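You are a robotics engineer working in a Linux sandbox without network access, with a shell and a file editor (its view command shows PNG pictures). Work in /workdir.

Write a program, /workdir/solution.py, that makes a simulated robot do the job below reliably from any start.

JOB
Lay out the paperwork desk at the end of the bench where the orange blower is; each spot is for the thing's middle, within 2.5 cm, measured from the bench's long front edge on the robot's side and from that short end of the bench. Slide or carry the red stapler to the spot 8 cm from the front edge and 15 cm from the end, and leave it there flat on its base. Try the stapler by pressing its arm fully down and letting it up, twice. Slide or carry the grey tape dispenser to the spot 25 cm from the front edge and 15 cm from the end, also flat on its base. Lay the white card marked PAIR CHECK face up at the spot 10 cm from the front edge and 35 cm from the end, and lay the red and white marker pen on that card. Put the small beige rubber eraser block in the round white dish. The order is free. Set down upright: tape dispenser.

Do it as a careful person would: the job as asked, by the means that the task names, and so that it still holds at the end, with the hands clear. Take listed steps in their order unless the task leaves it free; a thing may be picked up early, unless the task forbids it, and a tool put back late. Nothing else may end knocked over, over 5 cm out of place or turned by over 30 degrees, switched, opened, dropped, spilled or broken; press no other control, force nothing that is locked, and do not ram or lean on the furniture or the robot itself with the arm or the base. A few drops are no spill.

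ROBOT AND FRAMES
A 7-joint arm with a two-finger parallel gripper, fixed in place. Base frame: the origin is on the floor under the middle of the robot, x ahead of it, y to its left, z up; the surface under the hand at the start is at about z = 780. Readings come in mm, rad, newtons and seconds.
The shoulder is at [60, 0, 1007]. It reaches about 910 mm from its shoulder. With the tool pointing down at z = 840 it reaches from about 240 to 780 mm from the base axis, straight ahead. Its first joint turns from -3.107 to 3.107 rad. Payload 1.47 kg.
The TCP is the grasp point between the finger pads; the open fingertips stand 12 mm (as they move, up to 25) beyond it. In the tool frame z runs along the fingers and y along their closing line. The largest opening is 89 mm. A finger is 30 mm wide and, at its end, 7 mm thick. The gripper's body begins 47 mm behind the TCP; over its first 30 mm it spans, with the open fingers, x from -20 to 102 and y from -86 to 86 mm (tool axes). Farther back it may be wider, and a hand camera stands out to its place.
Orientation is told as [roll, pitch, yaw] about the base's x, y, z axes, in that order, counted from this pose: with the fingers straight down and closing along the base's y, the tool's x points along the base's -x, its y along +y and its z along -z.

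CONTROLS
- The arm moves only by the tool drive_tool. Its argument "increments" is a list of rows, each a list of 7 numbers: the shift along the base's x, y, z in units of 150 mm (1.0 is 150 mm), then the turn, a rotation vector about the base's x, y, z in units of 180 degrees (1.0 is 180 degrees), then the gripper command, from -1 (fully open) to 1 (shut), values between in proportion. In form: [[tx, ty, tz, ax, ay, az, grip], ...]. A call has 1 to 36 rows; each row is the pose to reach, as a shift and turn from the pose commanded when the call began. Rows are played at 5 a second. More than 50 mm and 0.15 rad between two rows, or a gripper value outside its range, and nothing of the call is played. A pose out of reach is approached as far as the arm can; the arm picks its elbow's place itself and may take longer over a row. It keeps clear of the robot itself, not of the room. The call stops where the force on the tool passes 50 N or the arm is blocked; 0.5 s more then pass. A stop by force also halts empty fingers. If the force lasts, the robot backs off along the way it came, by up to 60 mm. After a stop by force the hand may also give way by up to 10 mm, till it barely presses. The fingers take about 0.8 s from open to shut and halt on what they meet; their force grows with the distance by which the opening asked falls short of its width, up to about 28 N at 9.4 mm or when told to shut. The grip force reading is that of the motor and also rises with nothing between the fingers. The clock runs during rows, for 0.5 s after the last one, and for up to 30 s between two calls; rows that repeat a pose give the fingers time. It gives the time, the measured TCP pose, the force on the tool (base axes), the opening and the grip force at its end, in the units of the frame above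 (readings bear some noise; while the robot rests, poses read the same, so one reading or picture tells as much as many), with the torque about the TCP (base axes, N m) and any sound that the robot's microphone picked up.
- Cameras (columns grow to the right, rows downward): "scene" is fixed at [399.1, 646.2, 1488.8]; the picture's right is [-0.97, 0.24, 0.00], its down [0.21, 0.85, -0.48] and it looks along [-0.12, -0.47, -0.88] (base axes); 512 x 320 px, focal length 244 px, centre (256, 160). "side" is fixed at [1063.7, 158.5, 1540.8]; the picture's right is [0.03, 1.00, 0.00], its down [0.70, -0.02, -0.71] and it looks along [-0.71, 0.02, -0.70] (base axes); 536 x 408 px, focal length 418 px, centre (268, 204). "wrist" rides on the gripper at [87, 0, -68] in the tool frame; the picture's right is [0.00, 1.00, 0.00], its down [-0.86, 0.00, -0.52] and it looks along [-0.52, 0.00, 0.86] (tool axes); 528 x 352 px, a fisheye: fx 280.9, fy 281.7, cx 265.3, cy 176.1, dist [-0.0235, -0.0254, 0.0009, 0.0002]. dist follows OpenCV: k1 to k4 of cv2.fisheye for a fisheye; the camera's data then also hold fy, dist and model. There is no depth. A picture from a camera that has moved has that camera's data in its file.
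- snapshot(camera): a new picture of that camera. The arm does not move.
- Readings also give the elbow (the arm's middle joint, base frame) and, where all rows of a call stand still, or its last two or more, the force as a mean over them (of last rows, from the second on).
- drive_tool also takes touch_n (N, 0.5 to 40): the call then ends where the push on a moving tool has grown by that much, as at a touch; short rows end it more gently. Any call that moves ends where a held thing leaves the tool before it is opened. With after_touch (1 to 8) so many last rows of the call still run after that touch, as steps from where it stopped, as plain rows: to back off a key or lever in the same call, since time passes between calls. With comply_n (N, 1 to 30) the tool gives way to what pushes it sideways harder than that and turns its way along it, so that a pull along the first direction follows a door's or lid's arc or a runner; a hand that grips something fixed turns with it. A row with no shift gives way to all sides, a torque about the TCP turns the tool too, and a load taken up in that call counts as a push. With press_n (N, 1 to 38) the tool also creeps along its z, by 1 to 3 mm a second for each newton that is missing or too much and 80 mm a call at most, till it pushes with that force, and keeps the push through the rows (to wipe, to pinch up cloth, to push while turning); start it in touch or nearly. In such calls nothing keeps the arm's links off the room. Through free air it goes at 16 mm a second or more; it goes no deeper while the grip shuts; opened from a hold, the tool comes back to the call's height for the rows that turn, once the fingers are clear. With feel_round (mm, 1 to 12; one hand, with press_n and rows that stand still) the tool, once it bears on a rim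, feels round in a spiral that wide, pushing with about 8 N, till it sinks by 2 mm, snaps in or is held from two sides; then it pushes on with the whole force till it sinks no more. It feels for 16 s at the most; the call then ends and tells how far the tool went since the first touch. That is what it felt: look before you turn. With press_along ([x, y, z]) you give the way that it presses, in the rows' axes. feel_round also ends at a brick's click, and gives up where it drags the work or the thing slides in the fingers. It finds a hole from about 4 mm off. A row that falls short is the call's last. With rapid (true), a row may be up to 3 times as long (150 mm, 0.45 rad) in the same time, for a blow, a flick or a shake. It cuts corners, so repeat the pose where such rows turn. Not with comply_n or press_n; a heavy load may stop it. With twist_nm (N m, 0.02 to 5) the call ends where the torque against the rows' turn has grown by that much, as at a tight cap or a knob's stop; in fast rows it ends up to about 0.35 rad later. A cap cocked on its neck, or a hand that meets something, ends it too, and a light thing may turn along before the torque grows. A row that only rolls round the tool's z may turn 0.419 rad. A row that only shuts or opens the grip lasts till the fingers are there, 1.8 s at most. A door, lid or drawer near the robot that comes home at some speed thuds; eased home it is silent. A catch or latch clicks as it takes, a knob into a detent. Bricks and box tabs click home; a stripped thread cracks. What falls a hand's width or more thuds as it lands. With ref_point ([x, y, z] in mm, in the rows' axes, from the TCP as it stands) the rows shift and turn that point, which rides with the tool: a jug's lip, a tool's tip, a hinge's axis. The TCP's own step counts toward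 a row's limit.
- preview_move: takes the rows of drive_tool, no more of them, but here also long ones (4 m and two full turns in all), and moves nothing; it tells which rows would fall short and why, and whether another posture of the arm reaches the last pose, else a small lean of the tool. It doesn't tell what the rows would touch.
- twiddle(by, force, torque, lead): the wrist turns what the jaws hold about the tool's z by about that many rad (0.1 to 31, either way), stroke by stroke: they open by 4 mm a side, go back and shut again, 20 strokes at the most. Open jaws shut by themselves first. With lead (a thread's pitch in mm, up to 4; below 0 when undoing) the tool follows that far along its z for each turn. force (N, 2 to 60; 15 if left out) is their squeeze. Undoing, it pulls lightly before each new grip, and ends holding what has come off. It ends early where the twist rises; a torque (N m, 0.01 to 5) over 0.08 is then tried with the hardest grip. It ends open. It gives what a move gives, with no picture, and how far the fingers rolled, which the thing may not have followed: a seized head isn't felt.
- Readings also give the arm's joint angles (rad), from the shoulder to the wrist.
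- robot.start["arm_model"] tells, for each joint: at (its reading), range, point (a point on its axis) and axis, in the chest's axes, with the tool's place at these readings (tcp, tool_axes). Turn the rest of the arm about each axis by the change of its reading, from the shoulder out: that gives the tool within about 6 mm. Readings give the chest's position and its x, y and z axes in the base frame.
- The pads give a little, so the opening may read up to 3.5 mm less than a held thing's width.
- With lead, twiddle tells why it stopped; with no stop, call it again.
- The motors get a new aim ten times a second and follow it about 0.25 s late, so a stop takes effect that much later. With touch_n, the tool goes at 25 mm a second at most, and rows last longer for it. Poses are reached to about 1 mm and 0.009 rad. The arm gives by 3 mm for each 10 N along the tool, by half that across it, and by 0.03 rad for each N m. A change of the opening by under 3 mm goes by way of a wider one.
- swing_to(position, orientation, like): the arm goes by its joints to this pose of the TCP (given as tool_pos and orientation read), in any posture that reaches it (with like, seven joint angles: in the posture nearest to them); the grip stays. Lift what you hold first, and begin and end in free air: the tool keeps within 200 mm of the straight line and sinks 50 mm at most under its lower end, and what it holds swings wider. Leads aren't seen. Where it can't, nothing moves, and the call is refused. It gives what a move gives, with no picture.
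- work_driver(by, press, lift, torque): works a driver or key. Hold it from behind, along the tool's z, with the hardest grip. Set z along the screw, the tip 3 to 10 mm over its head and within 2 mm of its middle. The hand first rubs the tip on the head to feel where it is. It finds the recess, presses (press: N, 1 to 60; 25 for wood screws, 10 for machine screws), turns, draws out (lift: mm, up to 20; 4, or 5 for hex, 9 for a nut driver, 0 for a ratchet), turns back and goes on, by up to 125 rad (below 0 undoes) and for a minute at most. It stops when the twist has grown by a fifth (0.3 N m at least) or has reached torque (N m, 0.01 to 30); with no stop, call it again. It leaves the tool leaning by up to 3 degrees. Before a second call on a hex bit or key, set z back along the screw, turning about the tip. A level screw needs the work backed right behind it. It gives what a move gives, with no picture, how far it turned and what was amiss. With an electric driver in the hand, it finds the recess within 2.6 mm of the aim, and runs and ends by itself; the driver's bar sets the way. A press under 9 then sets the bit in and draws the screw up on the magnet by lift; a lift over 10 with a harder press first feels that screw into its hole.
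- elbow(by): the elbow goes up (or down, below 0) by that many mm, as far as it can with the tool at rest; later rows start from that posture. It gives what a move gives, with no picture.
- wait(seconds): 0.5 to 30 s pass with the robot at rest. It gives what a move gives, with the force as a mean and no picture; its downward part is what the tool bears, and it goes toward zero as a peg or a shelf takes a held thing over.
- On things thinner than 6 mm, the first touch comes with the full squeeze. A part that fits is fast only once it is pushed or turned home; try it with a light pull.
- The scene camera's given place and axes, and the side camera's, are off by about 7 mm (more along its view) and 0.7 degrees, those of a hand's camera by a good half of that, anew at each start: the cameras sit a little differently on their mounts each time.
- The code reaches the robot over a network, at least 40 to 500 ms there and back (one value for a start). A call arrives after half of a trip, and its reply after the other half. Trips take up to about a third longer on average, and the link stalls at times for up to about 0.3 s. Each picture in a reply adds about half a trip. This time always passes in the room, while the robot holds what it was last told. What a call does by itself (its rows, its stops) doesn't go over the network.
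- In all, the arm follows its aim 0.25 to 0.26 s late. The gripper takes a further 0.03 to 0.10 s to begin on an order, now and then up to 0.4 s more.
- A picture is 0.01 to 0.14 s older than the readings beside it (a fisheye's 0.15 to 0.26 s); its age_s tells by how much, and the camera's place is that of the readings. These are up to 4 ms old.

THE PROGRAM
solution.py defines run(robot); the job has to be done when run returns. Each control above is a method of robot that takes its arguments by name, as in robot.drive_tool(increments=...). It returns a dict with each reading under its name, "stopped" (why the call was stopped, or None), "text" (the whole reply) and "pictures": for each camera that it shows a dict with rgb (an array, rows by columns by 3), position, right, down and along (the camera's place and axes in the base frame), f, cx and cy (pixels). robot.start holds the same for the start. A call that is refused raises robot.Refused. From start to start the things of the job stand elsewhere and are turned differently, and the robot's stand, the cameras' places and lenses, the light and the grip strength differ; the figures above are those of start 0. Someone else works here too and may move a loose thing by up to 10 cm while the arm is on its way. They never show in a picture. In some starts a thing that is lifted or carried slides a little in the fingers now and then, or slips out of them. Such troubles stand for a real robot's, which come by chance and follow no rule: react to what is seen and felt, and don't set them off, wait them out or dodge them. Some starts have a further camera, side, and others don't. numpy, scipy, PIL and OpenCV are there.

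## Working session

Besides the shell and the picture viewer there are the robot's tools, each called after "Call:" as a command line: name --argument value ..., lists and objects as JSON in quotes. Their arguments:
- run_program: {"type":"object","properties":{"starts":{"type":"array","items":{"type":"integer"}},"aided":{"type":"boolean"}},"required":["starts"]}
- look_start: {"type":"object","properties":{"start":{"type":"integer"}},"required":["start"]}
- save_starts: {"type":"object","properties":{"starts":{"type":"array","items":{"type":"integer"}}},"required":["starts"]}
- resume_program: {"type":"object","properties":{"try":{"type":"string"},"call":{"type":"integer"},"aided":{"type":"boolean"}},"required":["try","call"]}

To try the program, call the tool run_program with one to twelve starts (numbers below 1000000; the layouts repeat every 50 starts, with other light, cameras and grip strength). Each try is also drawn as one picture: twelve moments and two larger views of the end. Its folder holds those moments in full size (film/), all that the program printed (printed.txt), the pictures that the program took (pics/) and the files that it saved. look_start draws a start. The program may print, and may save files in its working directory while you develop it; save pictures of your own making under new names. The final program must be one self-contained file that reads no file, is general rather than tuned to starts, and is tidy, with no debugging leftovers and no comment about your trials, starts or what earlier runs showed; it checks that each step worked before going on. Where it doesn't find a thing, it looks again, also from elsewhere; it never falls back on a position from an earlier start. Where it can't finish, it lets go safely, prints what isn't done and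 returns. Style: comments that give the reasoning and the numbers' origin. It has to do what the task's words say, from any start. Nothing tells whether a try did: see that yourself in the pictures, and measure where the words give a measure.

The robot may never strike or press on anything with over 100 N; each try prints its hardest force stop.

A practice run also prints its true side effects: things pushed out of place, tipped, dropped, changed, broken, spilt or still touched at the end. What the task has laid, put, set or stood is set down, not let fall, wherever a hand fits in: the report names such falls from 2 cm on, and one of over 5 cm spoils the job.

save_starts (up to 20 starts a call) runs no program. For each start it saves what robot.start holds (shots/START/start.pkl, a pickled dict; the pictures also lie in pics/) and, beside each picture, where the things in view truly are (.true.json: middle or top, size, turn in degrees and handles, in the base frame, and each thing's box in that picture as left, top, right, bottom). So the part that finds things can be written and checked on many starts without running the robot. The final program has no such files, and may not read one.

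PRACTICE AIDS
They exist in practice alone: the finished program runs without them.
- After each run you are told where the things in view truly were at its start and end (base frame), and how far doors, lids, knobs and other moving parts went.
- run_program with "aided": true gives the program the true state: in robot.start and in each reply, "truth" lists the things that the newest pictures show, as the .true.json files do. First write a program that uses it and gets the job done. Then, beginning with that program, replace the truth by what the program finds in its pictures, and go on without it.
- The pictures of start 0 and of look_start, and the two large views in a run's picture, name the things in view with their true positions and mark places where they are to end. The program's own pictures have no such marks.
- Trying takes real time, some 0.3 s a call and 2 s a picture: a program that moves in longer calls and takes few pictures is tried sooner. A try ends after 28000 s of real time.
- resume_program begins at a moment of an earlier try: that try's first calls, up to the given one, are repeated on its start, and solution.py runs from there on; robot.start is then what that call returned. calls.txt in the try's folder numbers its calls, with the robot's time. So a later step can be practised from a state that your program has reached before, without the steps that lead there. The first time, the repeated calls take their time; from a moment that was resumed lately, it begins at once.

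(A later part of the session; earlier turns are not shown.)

View /workdir/runs/049_start745/film.png

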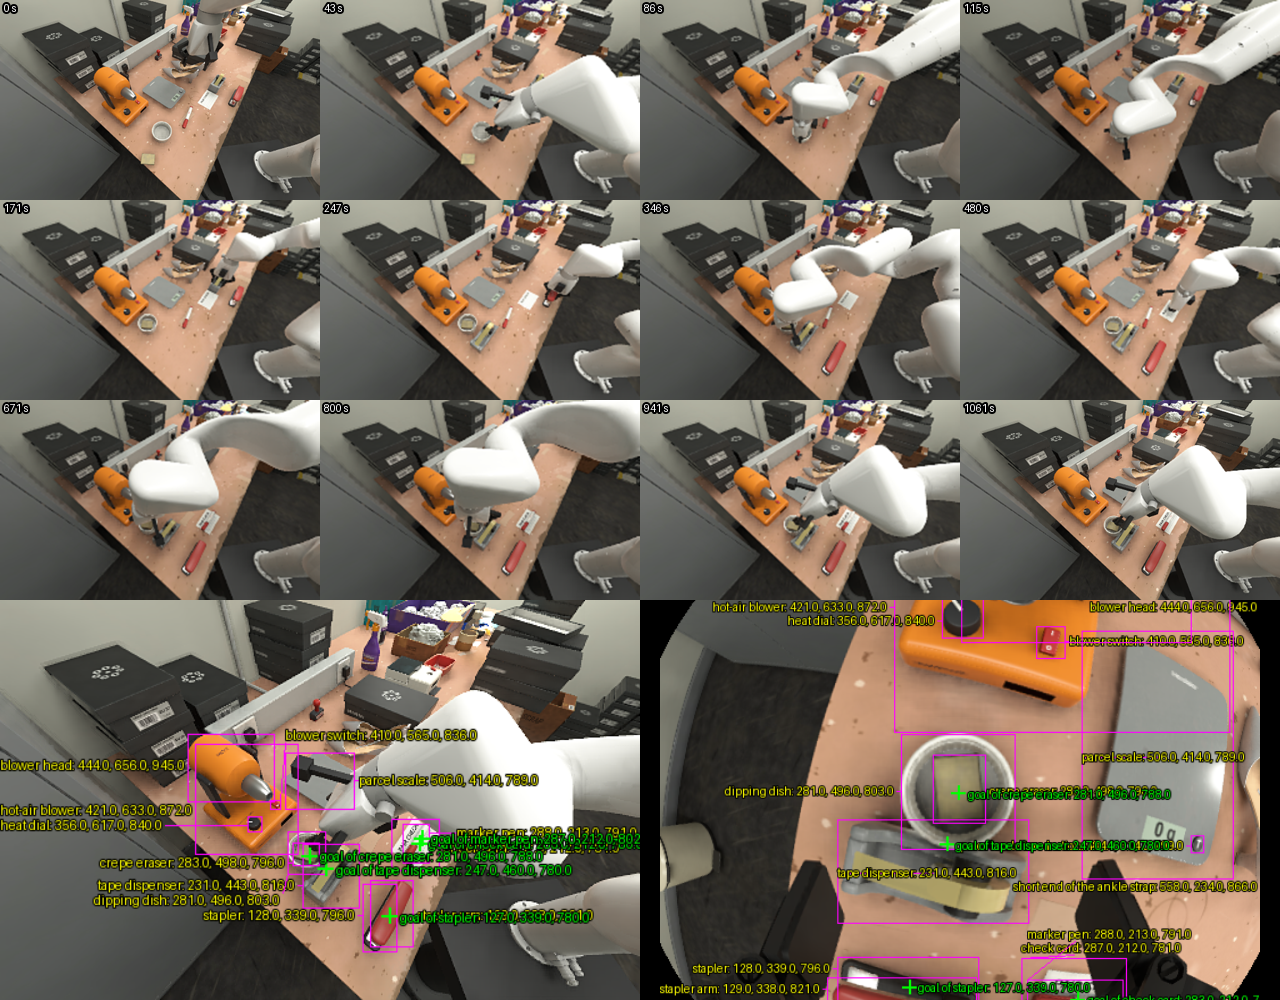

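```bash
cd /workdir; for d in runs/048_* runs/049_*; do echo "$d slips=$(grep -c slipped $d/printed.txt) held=$(grep -c 'held up' $d/printed.txt) other=$(grep -v '^about to\|slipped\|held up\|laid out' $d/printed.txt | tr '\n' ';') eraser=$(grep -c 'eraser in' $d/printed.txt) stap=$(grep -c 'stand the stapler' $d/printed.txt) disp=$(grep -c 'stand the tape' $d/printed.txt) pen=$(grep -c 'lay the pen' $d/printed.txt)"; done; grep -n "def " solution.py | sed -n 60,140p
```

```text
runs/048_start700 slips=1 held=0 other= eraser=1 stap=1 disp=2 pen=1
runs/048_start704 slips=0 held=0 other= eraser=1 stap=1 disp=1 pen=1
runs/048_start708 slips=0 held=0 other= eraser=2 stap=1 disp=1 pen=1
runs/048_start712 slips=0 held=1 other= eraser=1 stap=1 disp=1 pen=3
runs/048_start717 slips=0 held=0 other= eraser=2 stap=1 disp=1 pen=1
runs/048_start720 slips=0 held=0 other= eraser=2 stap=1 disp=2 pen=1
runs/048_start724 slips=1 held=0 other= eraser=1 stap=2 disp=1 pen=1
runs/048_start728 slips=0 held=0 other= eraser=1 stap=1 disp=1 pen=1
runs/048_start733 slips=1 held=0 other= eraser=1 stap=2 disp=1 pen=1
runs/048_start737 slips=0 held=0 other= eraser=1 stap=1 disp=2 pen=1
runs/048_start741 slips=0 held=0 other= eraser=2 stap=1 disp=1 pen=1
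runs/048_start748 slips=0 held=0 other= eraser=1 stap=1 disp=1 pen=1
runs/049_start714 slips=2 held=0 other= eraser=2 stap=1 disp=4 pen=1
runs/049_start731 slips=0 held=0 other= eraser=1 stap=2 disp=1 pen=1
runs/049_start745 slips=0 held=0 other= eraser=1 stap=1 disp=3 pen=1
runs/049_start746 slips=0 held=0 other= eraser=1 stap=2 disp=1 pen=1
runs/049_start751 slips=0 held=0 other= eraser=1 stap=2 disp=1 pen=1
runs/049_start759 slips=0 held=0 other= eraser=1 stap=1 disp=1 pen=1
runs/049_start766 slips=1 held=0 other= eraser=1 stap=1 disp=2 pen=1
runs/049_start773 slips=0 held=0 other= eraser=1 stap=1 disp=1 pen=1
runs/049_start777 slips=4 held=0 other= eraser=1 stap=4 disp=2 pen=1
runs/049_start785 slips=2 held=1 other= eraser=1 stap=4 disp=1 pen=1
runs/049_start789 slips=0 held=0 other= eraser=1 stap=1 disp=1 pen=1
runs/049_start793 slips=0 held=0 other= eraser=1 stap=1 disp=1 pen=1
641:def find(kind, pictures, bench, grid, known=None):
667:    def __init__(self, bench, pictures):
680:    def away_from(self, mask):
685:    def _caps(self, pictures):
686:        def coloured(layer, level):
703:    def carve(self, picture):
710:    def exempt(self, thing):
714:    def points(self):
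752:    def __post_init__(self):
756:    def of_camera(xy, z, yaw, tilt):
759:    def raised(self, by):
762:    def backed_to(self, z):
766:    def twist(self):
770:    def untwisted(self):
774:    def towards(self, other, count):
780:    def stretch(self):
784:    def within_reach(self):
789:    def strain(self):
796:    def clearance(self, points, boxes):
805:def hand_boxes(opening):
809:def hand_points(opening):
818:    def __init__(self, robot):
824:    def pose(self):
829:    def opening(self):
832:    def push(self):
838:    def laden(self):
842:    def wound(self):
848:    def swing(self, pose):
860:    def drive(self, rows, **options):
865:    def follow(self, poses, step=40.0, **options):
884:    def near(self, pose, gap):
889:    def go(self, pose, step=40.0, **options):
896:    def ease(self, pose, way, **options):
905:    def set_opening(self, opening):
928:    def pose(self, thing):
938:def variants(grips, turns=(0, 180), tilts=(0,)):
976:def shoves(kind, end):
982:def crowding(clearance):
987:def cheapest(options, further):
996:def underside(thing, grip):
1003:def plan_route(bench, obstacles, thing, goal, grip, toll):
1013:    def lift_needed(yaw):
1018:    def price(lift):
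1022:    def spread(lift, source):
1036:    def trace(before, cell):
1073:def around(xy, radii, step=15):
1078:def finger_room(goal, dish_xy):
1086:    def __init__(self, robot):
1100:    def snapshot(self):
1104:    def lookout(bearing, radius=480):
1108:    def overviews(self):
1117:    def survey(self):
1119:        def pictures():
1148:    def seek(self, kind, pictures, grid):
1159:    def note(self, thing):
1169:    def look(self, wanted, held=None):
1192:    def view_of(self, xy, turn=0):
1196:    def locate(self, kind):
1209:    def gauge(self, kind):
1217:    def thing(self, kind):
1222:    def obstacles(self, *ignored):
1227:    def room(self, *ignored):
1232:    def headroom(self):
1238:        def missing(pose):
1244:    def hover(self, pose, missing=None):
1251:    def rise(self):
1258:    def unwind(self):
1273:    def travel(self, pose):
1285:    def hand_gap(self, pose, opening, obstacles):
1292:    def choose_goal(self, thing, grip, goals, obstacles):
1302:    def choose_grip(self, thing, grips, goals=None):
1315:        def gap(grip):
1318:        def further(grip):
1329:    def free_place(self, thing, grip, waiting):
1346:        def awkward(there, grip, spare):
1355:    def approach(self, kind, grips, goals=None):
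1389:    def feel(self, pose, aim=None, step=3):
1399:    def back_off(self, kind):
1403:    def pick(self, thing, grip):
1414:    def holds(self, grip):
1417:    def in_hand(self, thing, grip):
```

```bash
cd /workdir; sed -n '1380,1788p' solution.py
```

```text
                thing = self.back_off(kind)
                continue
            seen = self.look(kind)
            if not self.things[kind].differs(thing, 7) and (seen or doubted):
                self.things[kind] = thing
                return thing, grip
            thing, doubted = self.things[kind], not seen
        raise Trouble(f"the hand doesn't get at the {kind.name}")

    def feel(self, pose, aim=None, step=3):
        """Goes gently to a pose. If it doesn't get there, the aim is shunned from then on."""
        if self.arm.go(pose, step, touch_n=TOUCH):
            return True
        print("the hand was held up on its way down")
        if self.arm.state["stopped"]:
            self.touches.append(aim or pose)
        self.shunned.append(aim or pose)
        return False

    def back_off(self, kind):
        self.rise()
        return self.locate(kind)

    def pick(self, thing, grip):
        """Feels its way down round a thing and grips it. True if the width is right."""
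        if not self.feel(grip.pose(thing)):
            return False
        self.arm.set_opening(0)
        if self.holds(grip):
            return True
        print(f"missed the {thing.kind.name}")
        self.arm.set_opening(grip.opening)
        return False

    def holds(self, grip):
        return abs(self.arm.opening - grip.width) < 6

    def in_hand(self, thing, grip):
        """Where the held thing is now."""
        pose = self.arm.pose
        thing = replace(thing, yaw=pose.yaw - grip.turn)
        shift = pose.xyz - grip.pose(thing).xyz
        return replace(thing, xy=thing.xy + shift[:2], z=thing.z + shift[2])

    def check_hold(self, thing, grip):
        """A thing that slides down changes the opening, or lands and so stops weighing.
        Held by one end, it may trail anyway."""
        weight = WEIGHTS.get(thing.kind, 0) * grip.firm
        if not self.holds(grip) or weight and -self.arm.push() < 0.7 * weight:
            raise Slip(f"the {thing.kind.name} has slipped")

    def carry(self, thing, grip, goal):
        """Carries a thing 12 mm over the bench, or 10 mm over what it can't go round: more
        than it may slide unnoticed, and too little for a fall to do harm. The hold is checked
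        every 60 mm. True if it got there."""
        route = plan_route(self.bench, self.obstacles(thing.kind), thing, goal, grip, toll=0.5)
        poses = [grip.pose(replace(thing, xy=xy, yaw=yaw, z=self.bench.z + max(12, lift + 10)))
                 for xy, yaw, lift in route]
        going = self.arm.follow(poses[:1], step=20)   # taking up its weight is no bump
        self.check_hold(thing, grip)
        for first in range(1, len(poses), 4):
            going = going and self.arm.follow(poses[first:first + 4], step=10, touch_n=BUMP)
            self.check_hold(thing, grip)
        return going and self.arm.go(poses[-1], step=10, touch_n=BUMP)

    def lower(self, grip, goal):
        """Lowers the held thing till its weight is taken, or 5 mm past the goal's level.
        True if it got within 9 mm of that level."""
        pose = grip.pose(goal)
        self.arm.follow([pose.raised(-5)], step=1.5, touch_n=WEIGHTS.get(goal.kind, 0) + 2)
        return self.arm.pose.xyz[2] < pose.xyz[2] + 9

    def deliver(self, thing, grip, goals, support):
        """Sets the held thing down at one of goals(). The support that it is to lie on or in
        is looked at once more before that. True if it has come down there."""
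        obstacles = self.obstacles(thing.kind, support)
        goal = self.choose_goal(thing, grip, goals(), obstacles)[1]
        if not self.carry(thing, grip, goal):
            return False
        if support:
            held, before = self.in_hand(thing, grip), self.things[support]
            self.look(support, held)
            if self.things[support].differs(before, 7):
                goal = self.choose_goal(held, grip, goals(), obstacles)[1]
                if not self.carry(held, grip, goal):
                    return False
            else:                     # the earlier view of it was the better one
                self.things[support] = before
        return self.lower(grip, goal)

    def move(self, kind, goals=None, support=None):
        """One try at taking a thing to one of goals(), or else just to a free place."""
        way = self.choose_shove(self.thing(kind))
        if way:
            return self.shove(kind, way)
        thing, grip = self.approach(kind, GRIPS[kind], goals)
        if self.pick(thing, grip):
            delivered = False
            try:
                delivered = goals and grip.firm and self.deliver(thing, grip, goals, support)
                if not delivered:
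                    held = self.in_hand(thing, grip)
                    self.carry(held, grip, self.free_place(held, grip, waiting=not goals))
            except Slip as slip:      # it is set down here, and gripped anew at the next try
                print(slip)
            self.things[kind] = replace(self.in_hand(thing, grip), z=self.bench.z)
            if self.arm.laden() and not delivered:
                self.lower(grip, self.things[kind])
            if self.arm.laden():      # the dish has no room for more than 5 mm
                self.arm.set_opening(self.arm.opening + (5 if support is DISH else 8))
        self.back_off(kind)

    def choose_shove(self, thing):
        """How far a thing has to go along its length before it can be gripped; mostly 0.
        A shove is worth it where the hand has under 2 mm to spare or has touched something."""
        obstacles = self.obstacles(thing.kind)[:, :2]
        least = min(0, thing.gap(obstacles).min() - 2)
        options = [(0, 0)]
        for side in (-1, 1):
            cost = crowding(2) + crowding(self.choose_grip(thing, shoves(thing.kind, -side))[1])
            for way in side * np.arange(30, 211, 30):
                there = thing.ahead(way)
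                if (there.gap(obstacles).min() < least
                        or self.bench.margins(there.body()[:, :2]).min() < 10):
                    break
                options.append((cost + abs(way) / 20, way))

        def awkward(way):
            there = thing.ahead(way)
            return (crowding(self.choose_grip(there, GRIPS[thing.kind])[1])
                    + 15 * sum(there.gap(bad.xyz[:2]) < 10 for bad in self.touches))

        return cheapest(options, awkward)[1]

    def shove(self, kind, way):
        """Pushes a thing along its length, which can't tip it over. It may veer, so after
        100 mm at most it is looked at again."""
        planned, side, way = self.things[kind], np.sign(way), np.clip(way, -100, 100)
        thing, grip = self.approach(kind, shoves(kind, -side), lambda: [planned.ahead(way)])
        # If someone has moved it meanwhile, the plan is void.
        if not thing.differs(planned, 15) and self.feel(grip.pose(thing)):
            # Sliding takes less than its weight; more means that it has met something.
            self.arm.follow([grip.pose(thing.ahead(way + side * more)) for more in (10, 0)],
                            step=5, touch_n=WEIGHTS.get(kind, 0) + 4)
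            self.things[kind] = replace(thing, xy=self.in_hand(thing, grip).xy)
        self.back_off(kind)

    def drag_dish(self, xy, grips):
        """Takes the fingers from the dish's middle to this place. Returns the grip used and
        how far the dish has stayed behind them."""
        dish, grip = self.approach(DISH, grips, lambda: [replace(self.things[DISH], xy=xy)])
        # An eraser that leans inside may stop the fingers early; 8 mm under the rim will do.
        self.arm.go(grip.pose(dish), step=3, touch_n=TOUCH)
        short = self.arm.pose.xyz[2] - grip.pose(dish).xyz[2]
        if short < DISH.size[2] - 8 - grip.tips:
            self.arm.set_opening(grip.width)
            self.arm.ease(grip.pose(replace(dish, xy=xy)).raised(short),
                          np.append(unit(heading(xy - dish.xy)), 0), touch_n=12)
        reached = self.in_hand(dish, grip).xy
        self.arm.set_opening(grip.opening)
        for kind in [DISH] + [ERASER] * bool(self.eraser_in_dish()):
            self.things[kind] = replace(self.things[kind],
                                        xy=self.things[kind].xy + reached - dish.xy)
        return grip, reached - self.gauge(DISH).xy

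    def slide_card(self):
        """One stroke, which leaves the card face up. At 7 N the pads take it along; pressed
        harder, it judders. They creep over it by about a sixth of the way, so strokes are
        kept to 105 mm."""
        card, grip = self.approach(CARD, GRIPS[CARD])
        goal = replace(card, xy=self.spot(CARD) + (self.spot(CARD) - card.xy).clip(-80, 80) / 6)
        route = plan_route(self.bench, self.obstacles(), card, goal, grip, toll=3)[:8]
        pose = grip.pose(card)
        self.arm.follow([pose.raised(-4)], step=2, touch_n=3)
        level = self.arm.pose.xyz[2] - pose.xyz[2]
        if level < 6:
            self.arm.drive([[0.0] * 6] * 4, press_n=7)
            stroke = [grip.pose(replace(card, xy=xy)).raised(level) for xy, _, _ in route[1:]]
            self.arm.follow(stroke, step=5.5, press_n=7, touch_n=20)
            self.things[CARD] = replace(card, xy=self.in_hand(card, grip).xy)
        self.back_off(CARD)

    def press_stapler(self):
        """The arm's spring takes 7 N over its 12 mm of travel, so 11 N at that depth means
        that it has come down on the base."""
        stapler, grip = self.approach(STAPLER, PRESSES)
        top = grip.pose(stapler)
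        while self.presses < 2:
            free = self.arm.push()
            self.arm.follow([top.raised(3)], step=4)
            self.arm.follow([top.raised(-13)], step=2)
            for _ in range(9):
                if self.arm.push() - free > 11:
                    break
                self.arm.drive([[0, 0, -1.5 / 150, 0, 0, 0]] * 3)
            depth = top.xyz[2] - self.arm.pose.xyz[2]
            pressed = self.arm.push() - free > 11 and 9 < depth < 19
            self.arm.follow([top.raised(10)], step=4)
            if not pressed:
                break
            self.presses += 1
        self.back_off(STAPLER)

    def let_go(self):
        """After trouble: sets down whatever is held, and takes the hand clear."""
        if self.arm.laden():
            pose = self.arm.pose
            self.arm.follow([pose.raised(self.bench.z + 25 - pose.xyz[2])], step=2, touch_n=8)
            self.arm.set_opening(self.arm.opening + 8)
        if self.clutter:
            self.rise()

    # -- laying out

    def spot(self, kind):
        return self.bench.spot(*SPOTS[kind])

    def dish_places(self, places, *ignored):
        """Cost of having the dish at each place: close to others or to the bench's edge."""
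        gaps = self.room(DISH, ERASER, PEN, *ignored)(places) - DISH_RADIUS
        margin = min(50, self.bench.margins(self.dish_home).min())
        overhang = np.maximum(0, margin - self.bench.margins(places).min(axis=1))
        return crowding(gaps + 4) + 3 * overhang

    def arrange(self, kind):
        """The pose at a thing's spot and the dish's last place that leave most to spare, of
        the spot's 25 mm, of the dish's 50 mm and between the two."""
        thing, dish = self.thing(kind), self.thing(DISH)
        places = np.vstack([dish.xy, around(self.dish_home, (12, 22, 30, 36, 41, 45))])
        away = distance(places, self.dish_home)
        dish_cost = (self.dish_places(places, kind) + away / 10 + np.maximum(0, away - 38)
                     + 100 * (away > DISH_TOLERANCE - self.reserve)
                     + 5 * (distance(places, dish.xy) > 0))
        room = self.room(kind, DISH, ERASER, PEN)
        rim = kind.body[np.abs(kind.body[:, 1]) == kind.size[1] / 2]
        options = []
        near_spot = around(self.spot(kind), (0, 7, 13, 17, 20))
        for xy, turn in product(near_spot, range(-80, 91, 10)):
            goal = replace(thing, xy=xy, yaw=heading(self.bench.along) + turn, z=self.bench.z)
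            costs = (dish_cost + np.clip(6 - finger_room(goal, places), 0, 8)
                     + 3 * np.maximum(0, 3 + DISH_RADIUS - goal.gap(places)))
            off = distance(xy, self.spot(kind))
            cost = (costs.min() + off / 4 + max(0, off - 14) + abs(turn) / 25
                    + crowding(room(goal.world(rim)[:, :2]).min() - 8))
            options.append((cost, goal, places[np.argmin(costs)]))
        return min(options, key=lambda option: option[0])[1:]

    def make_room(self, place):
        """Takes away what lies in this place and isn't yet where it belongs. True if
        there was something; the caller then plans anew."""
        for kind in (PEN, ERASER, STAPLER, DISPENSER, CARD):
            thing = self.thing(kind)
            if kind is place.kind or place.gap_to(thing) > 5:
                continue
            if kind is ERASER and self.eraser_in_dish() or kind in SPOTS and self.on_spot(kind):
                continue
            if kind is CARD:
                self.slide_card()
            else:
                self.move(kind)
            return True
        return False

    def set_out(self, kind):
        """One try at standing the stapler or the dispenser on its spot. Where the dish leaves
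        no room for the fingers, it is first drawn aside."""
        goal, dish_xy = self.arrange(kind)
        dish = self.things[DISH]
        if finger_room(goal, dish.xy) < 2:
            places = around(dish_xy, range(0, 41, 4))
            aside = places[np.argmin(self.dish_places(places, kind) + distance(places, dish_xy) / 4
                                     + 2 * np.maximum(0, 6 - finger_room(goal, places)))]
            if self.make_room(replace(dish, xy=aside)):
                return
            self.drag_dish(aside, GRIPS[DISH])
            if finger_room(goal, self.things[DISH].xy) < 0:
                return
        if not self.make_room(goal):
            self.aims[kind] = goal.xy
            self.move(kind, lambda: [goal, replace(goal, yaw=goal.yaw + 180)])

    def return_dish(self):
        """Draws the dish as near to its place as the dispenser lets it. If that place is right
        on the dispenser's spot, both tolerances together leave as little as 1 mm to spare.
        The dish then pushes the dispenser on, till each has its share of that."""
        dispenser = self.thing(DISPENSER)
        spare = (SPOT_TOLERANCE - distance(dispenser.xy, self.spot(DISPENSER))
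                 + DISH_TOLERANCE - DISH_RADIUS + dispenser.gap(self.dish_home))
        self.reserve = np.clip(spare / 4, 0.35, 3)
        farthest = DISH_TOLERANCE - 1.6 * self.reserve
        places = around(self.dish_home, farthest * np.sqrt(np.linspace(0, 1, 16)), 5)
        gaps = np.min([self.thing(kind).gap(places) for kind in (STAPLER, DISPENSER)], axis=0)
        place = places[np.argmin(self.dish_places(places, STAPLER, DISPENSER)
                                 + distance(places, self.dish_home) / 2
                                 + 2 * np.maximum(0, 3 + DISH_RADIUS - gaps))]
        # Against the dispenser it lags by up to 5 mm, which the next drag makes up for.
        grip, lag = self.drag_dish(place, GRIPS[DISH])
        for _ in range(4):
            if self.dish_in_place() or np.linalg.norm(lag) > 8:
                break
            grip, lag = self.drag_dish(place + lag, [grip])

    def lay_card(self):
        card = self.thing(CARD)
        on_top = [kind for kind in (PEN, STAPLER, DISPENSER) if card.gap_to(self.thing(kind)) < -3]
        if on_top:
            self.move(on_top[0])
        elif not self.make_room(replace(card, xy=self.spot(CARD))):
            self.slide_card()

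    def lay_pen(self):
        def goals():
            card = self.things[CARD]
            top = card.z + CARD.size[2]
            return [Thing(PEN, card.xy, card.yaw + turn, top) for turn in (0, 180)]

        if not self.on_spot(CARD):
            raise Trouble("the pen has to wait for the card")
        self.move(PEN, goals, CARD)

    def put_eraser(self):
        def goals():
            """The fingers fill the dish's narrower bottom, so they stop 6 mm over its floor."""
            dish = self.things[DISH]
            return [Thing(ERASER, dish.xy, yaw, dish.z + DISH_FLOOR + 6) for yaw in ALL_ROUND]

        self.move(ERASER, goals, DISH)

    # -- checking

    def on_spot(self, kind):
        """Within 15 mm, or as near as the neighbours allow."""
        xy = self.thing(kind).xy
        allowed = distance(self.aims.get(kind, self.spot(kind)), self.spot(kind)) + 5
        return distance(xy, self.spot(kind)) < np.clip(allowed, 15, SPOT_TOLERANCE - self.reserve)

    def eraser_in_dish(self):
        """Within 15 mm of the middle it can't be lying across the 82 mm wide mouth."""
        dish = self.thing(DISH)
        return ERASER in self.things and distance(self.things[ERASER].xy, dish.xy) < 15

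    def dish_in_place(self):
        return distance(self.thing(DISH).xy, self.dish_home) < DISH_TOLERANCE - self.reserve

    def pen_on_card(self):
        """Its middle is at least its own thickness inside the card's edges."""
        return self.thing(CARD).gap(self.thing(PEN).xy) < -18

    def steps(self):
        """(what is to be done, whether it is, one try at it, tries allowed). The eraser goes
        first and the card late, as that clears the others' spots and the card's way. The
        dispenser goes before the stapler, as it can be gripped from above when they are close."""
        return [
            ("put the eraser in the dish", self.eraser_in_dish, self.put_eraser, 5),
            ("stand the tape dispenser on its spot", lambda: self.on_spot(DISPENSER),
             lambda: self.set_out(DISPENSER), 8),
            ("stand the stapler on its spot", lambda: self.on_spot(STAPLER),
             lambda: self.set_out(STAPLER), 8),
            ("press the stapler twice", lambda: self.presses >= 2, self.press_stapler, 3),
            ("draw the dish back to its place", self.dish_in_place, self.return_dish, 2),
            ("lay the card on its spot", lambda: self.on_spot(CARD), self.lay_card, 12),
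            ("lay the pen on the card", self.pen_on_card, self.lay_pen, 5),
        ]

    def inspect(self):
        """Looks at each thing once more from straight above. The outlines are those of
        upright things, so one that has tipped over isn't found."""
        for kind in (PEN, CARD, STAPLER, DISPENSER, DISH, ERASER):
            self.gauge(kind)

    def attempt(self, action):
        """Trouble with one step doesn't keep the others from being tried."""
        try:
            action()
        except (Trouble, self.robot.Refused) as trouble:
            print(trouble)
            self.let_go()
            return False
        return True

    def lay_out(self):
        """Works through the steps, checks the whole desk, and mends what has gone amiss.
        Returns what isn't done."""
        def work(name, done, one_try, tries):
            for _ in range(tries):
                if done():
                    break
                print("about to", name)
                one_try()
            if done():
                undone.remove(name)

        undone = [name for name, *_ in self.steps()]
        if not self.attempt(self.survey):
            return undone
        for _ in range(3):
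            undone = [name for name, *_ in self.steps()]
            for step in self.steps():
                self.attempt(lambda: work(*step))
            if self.attempt(self.inspect):
                undone = [name for name, done, *_ in self.steps() if not done()]
                if not undone:
                    break
        return undone


def run(robot):
    undone = Desk(robot).lay_out()
    print("not done: " + "; ".join(undone) if undone else "the desk is laid out")
```

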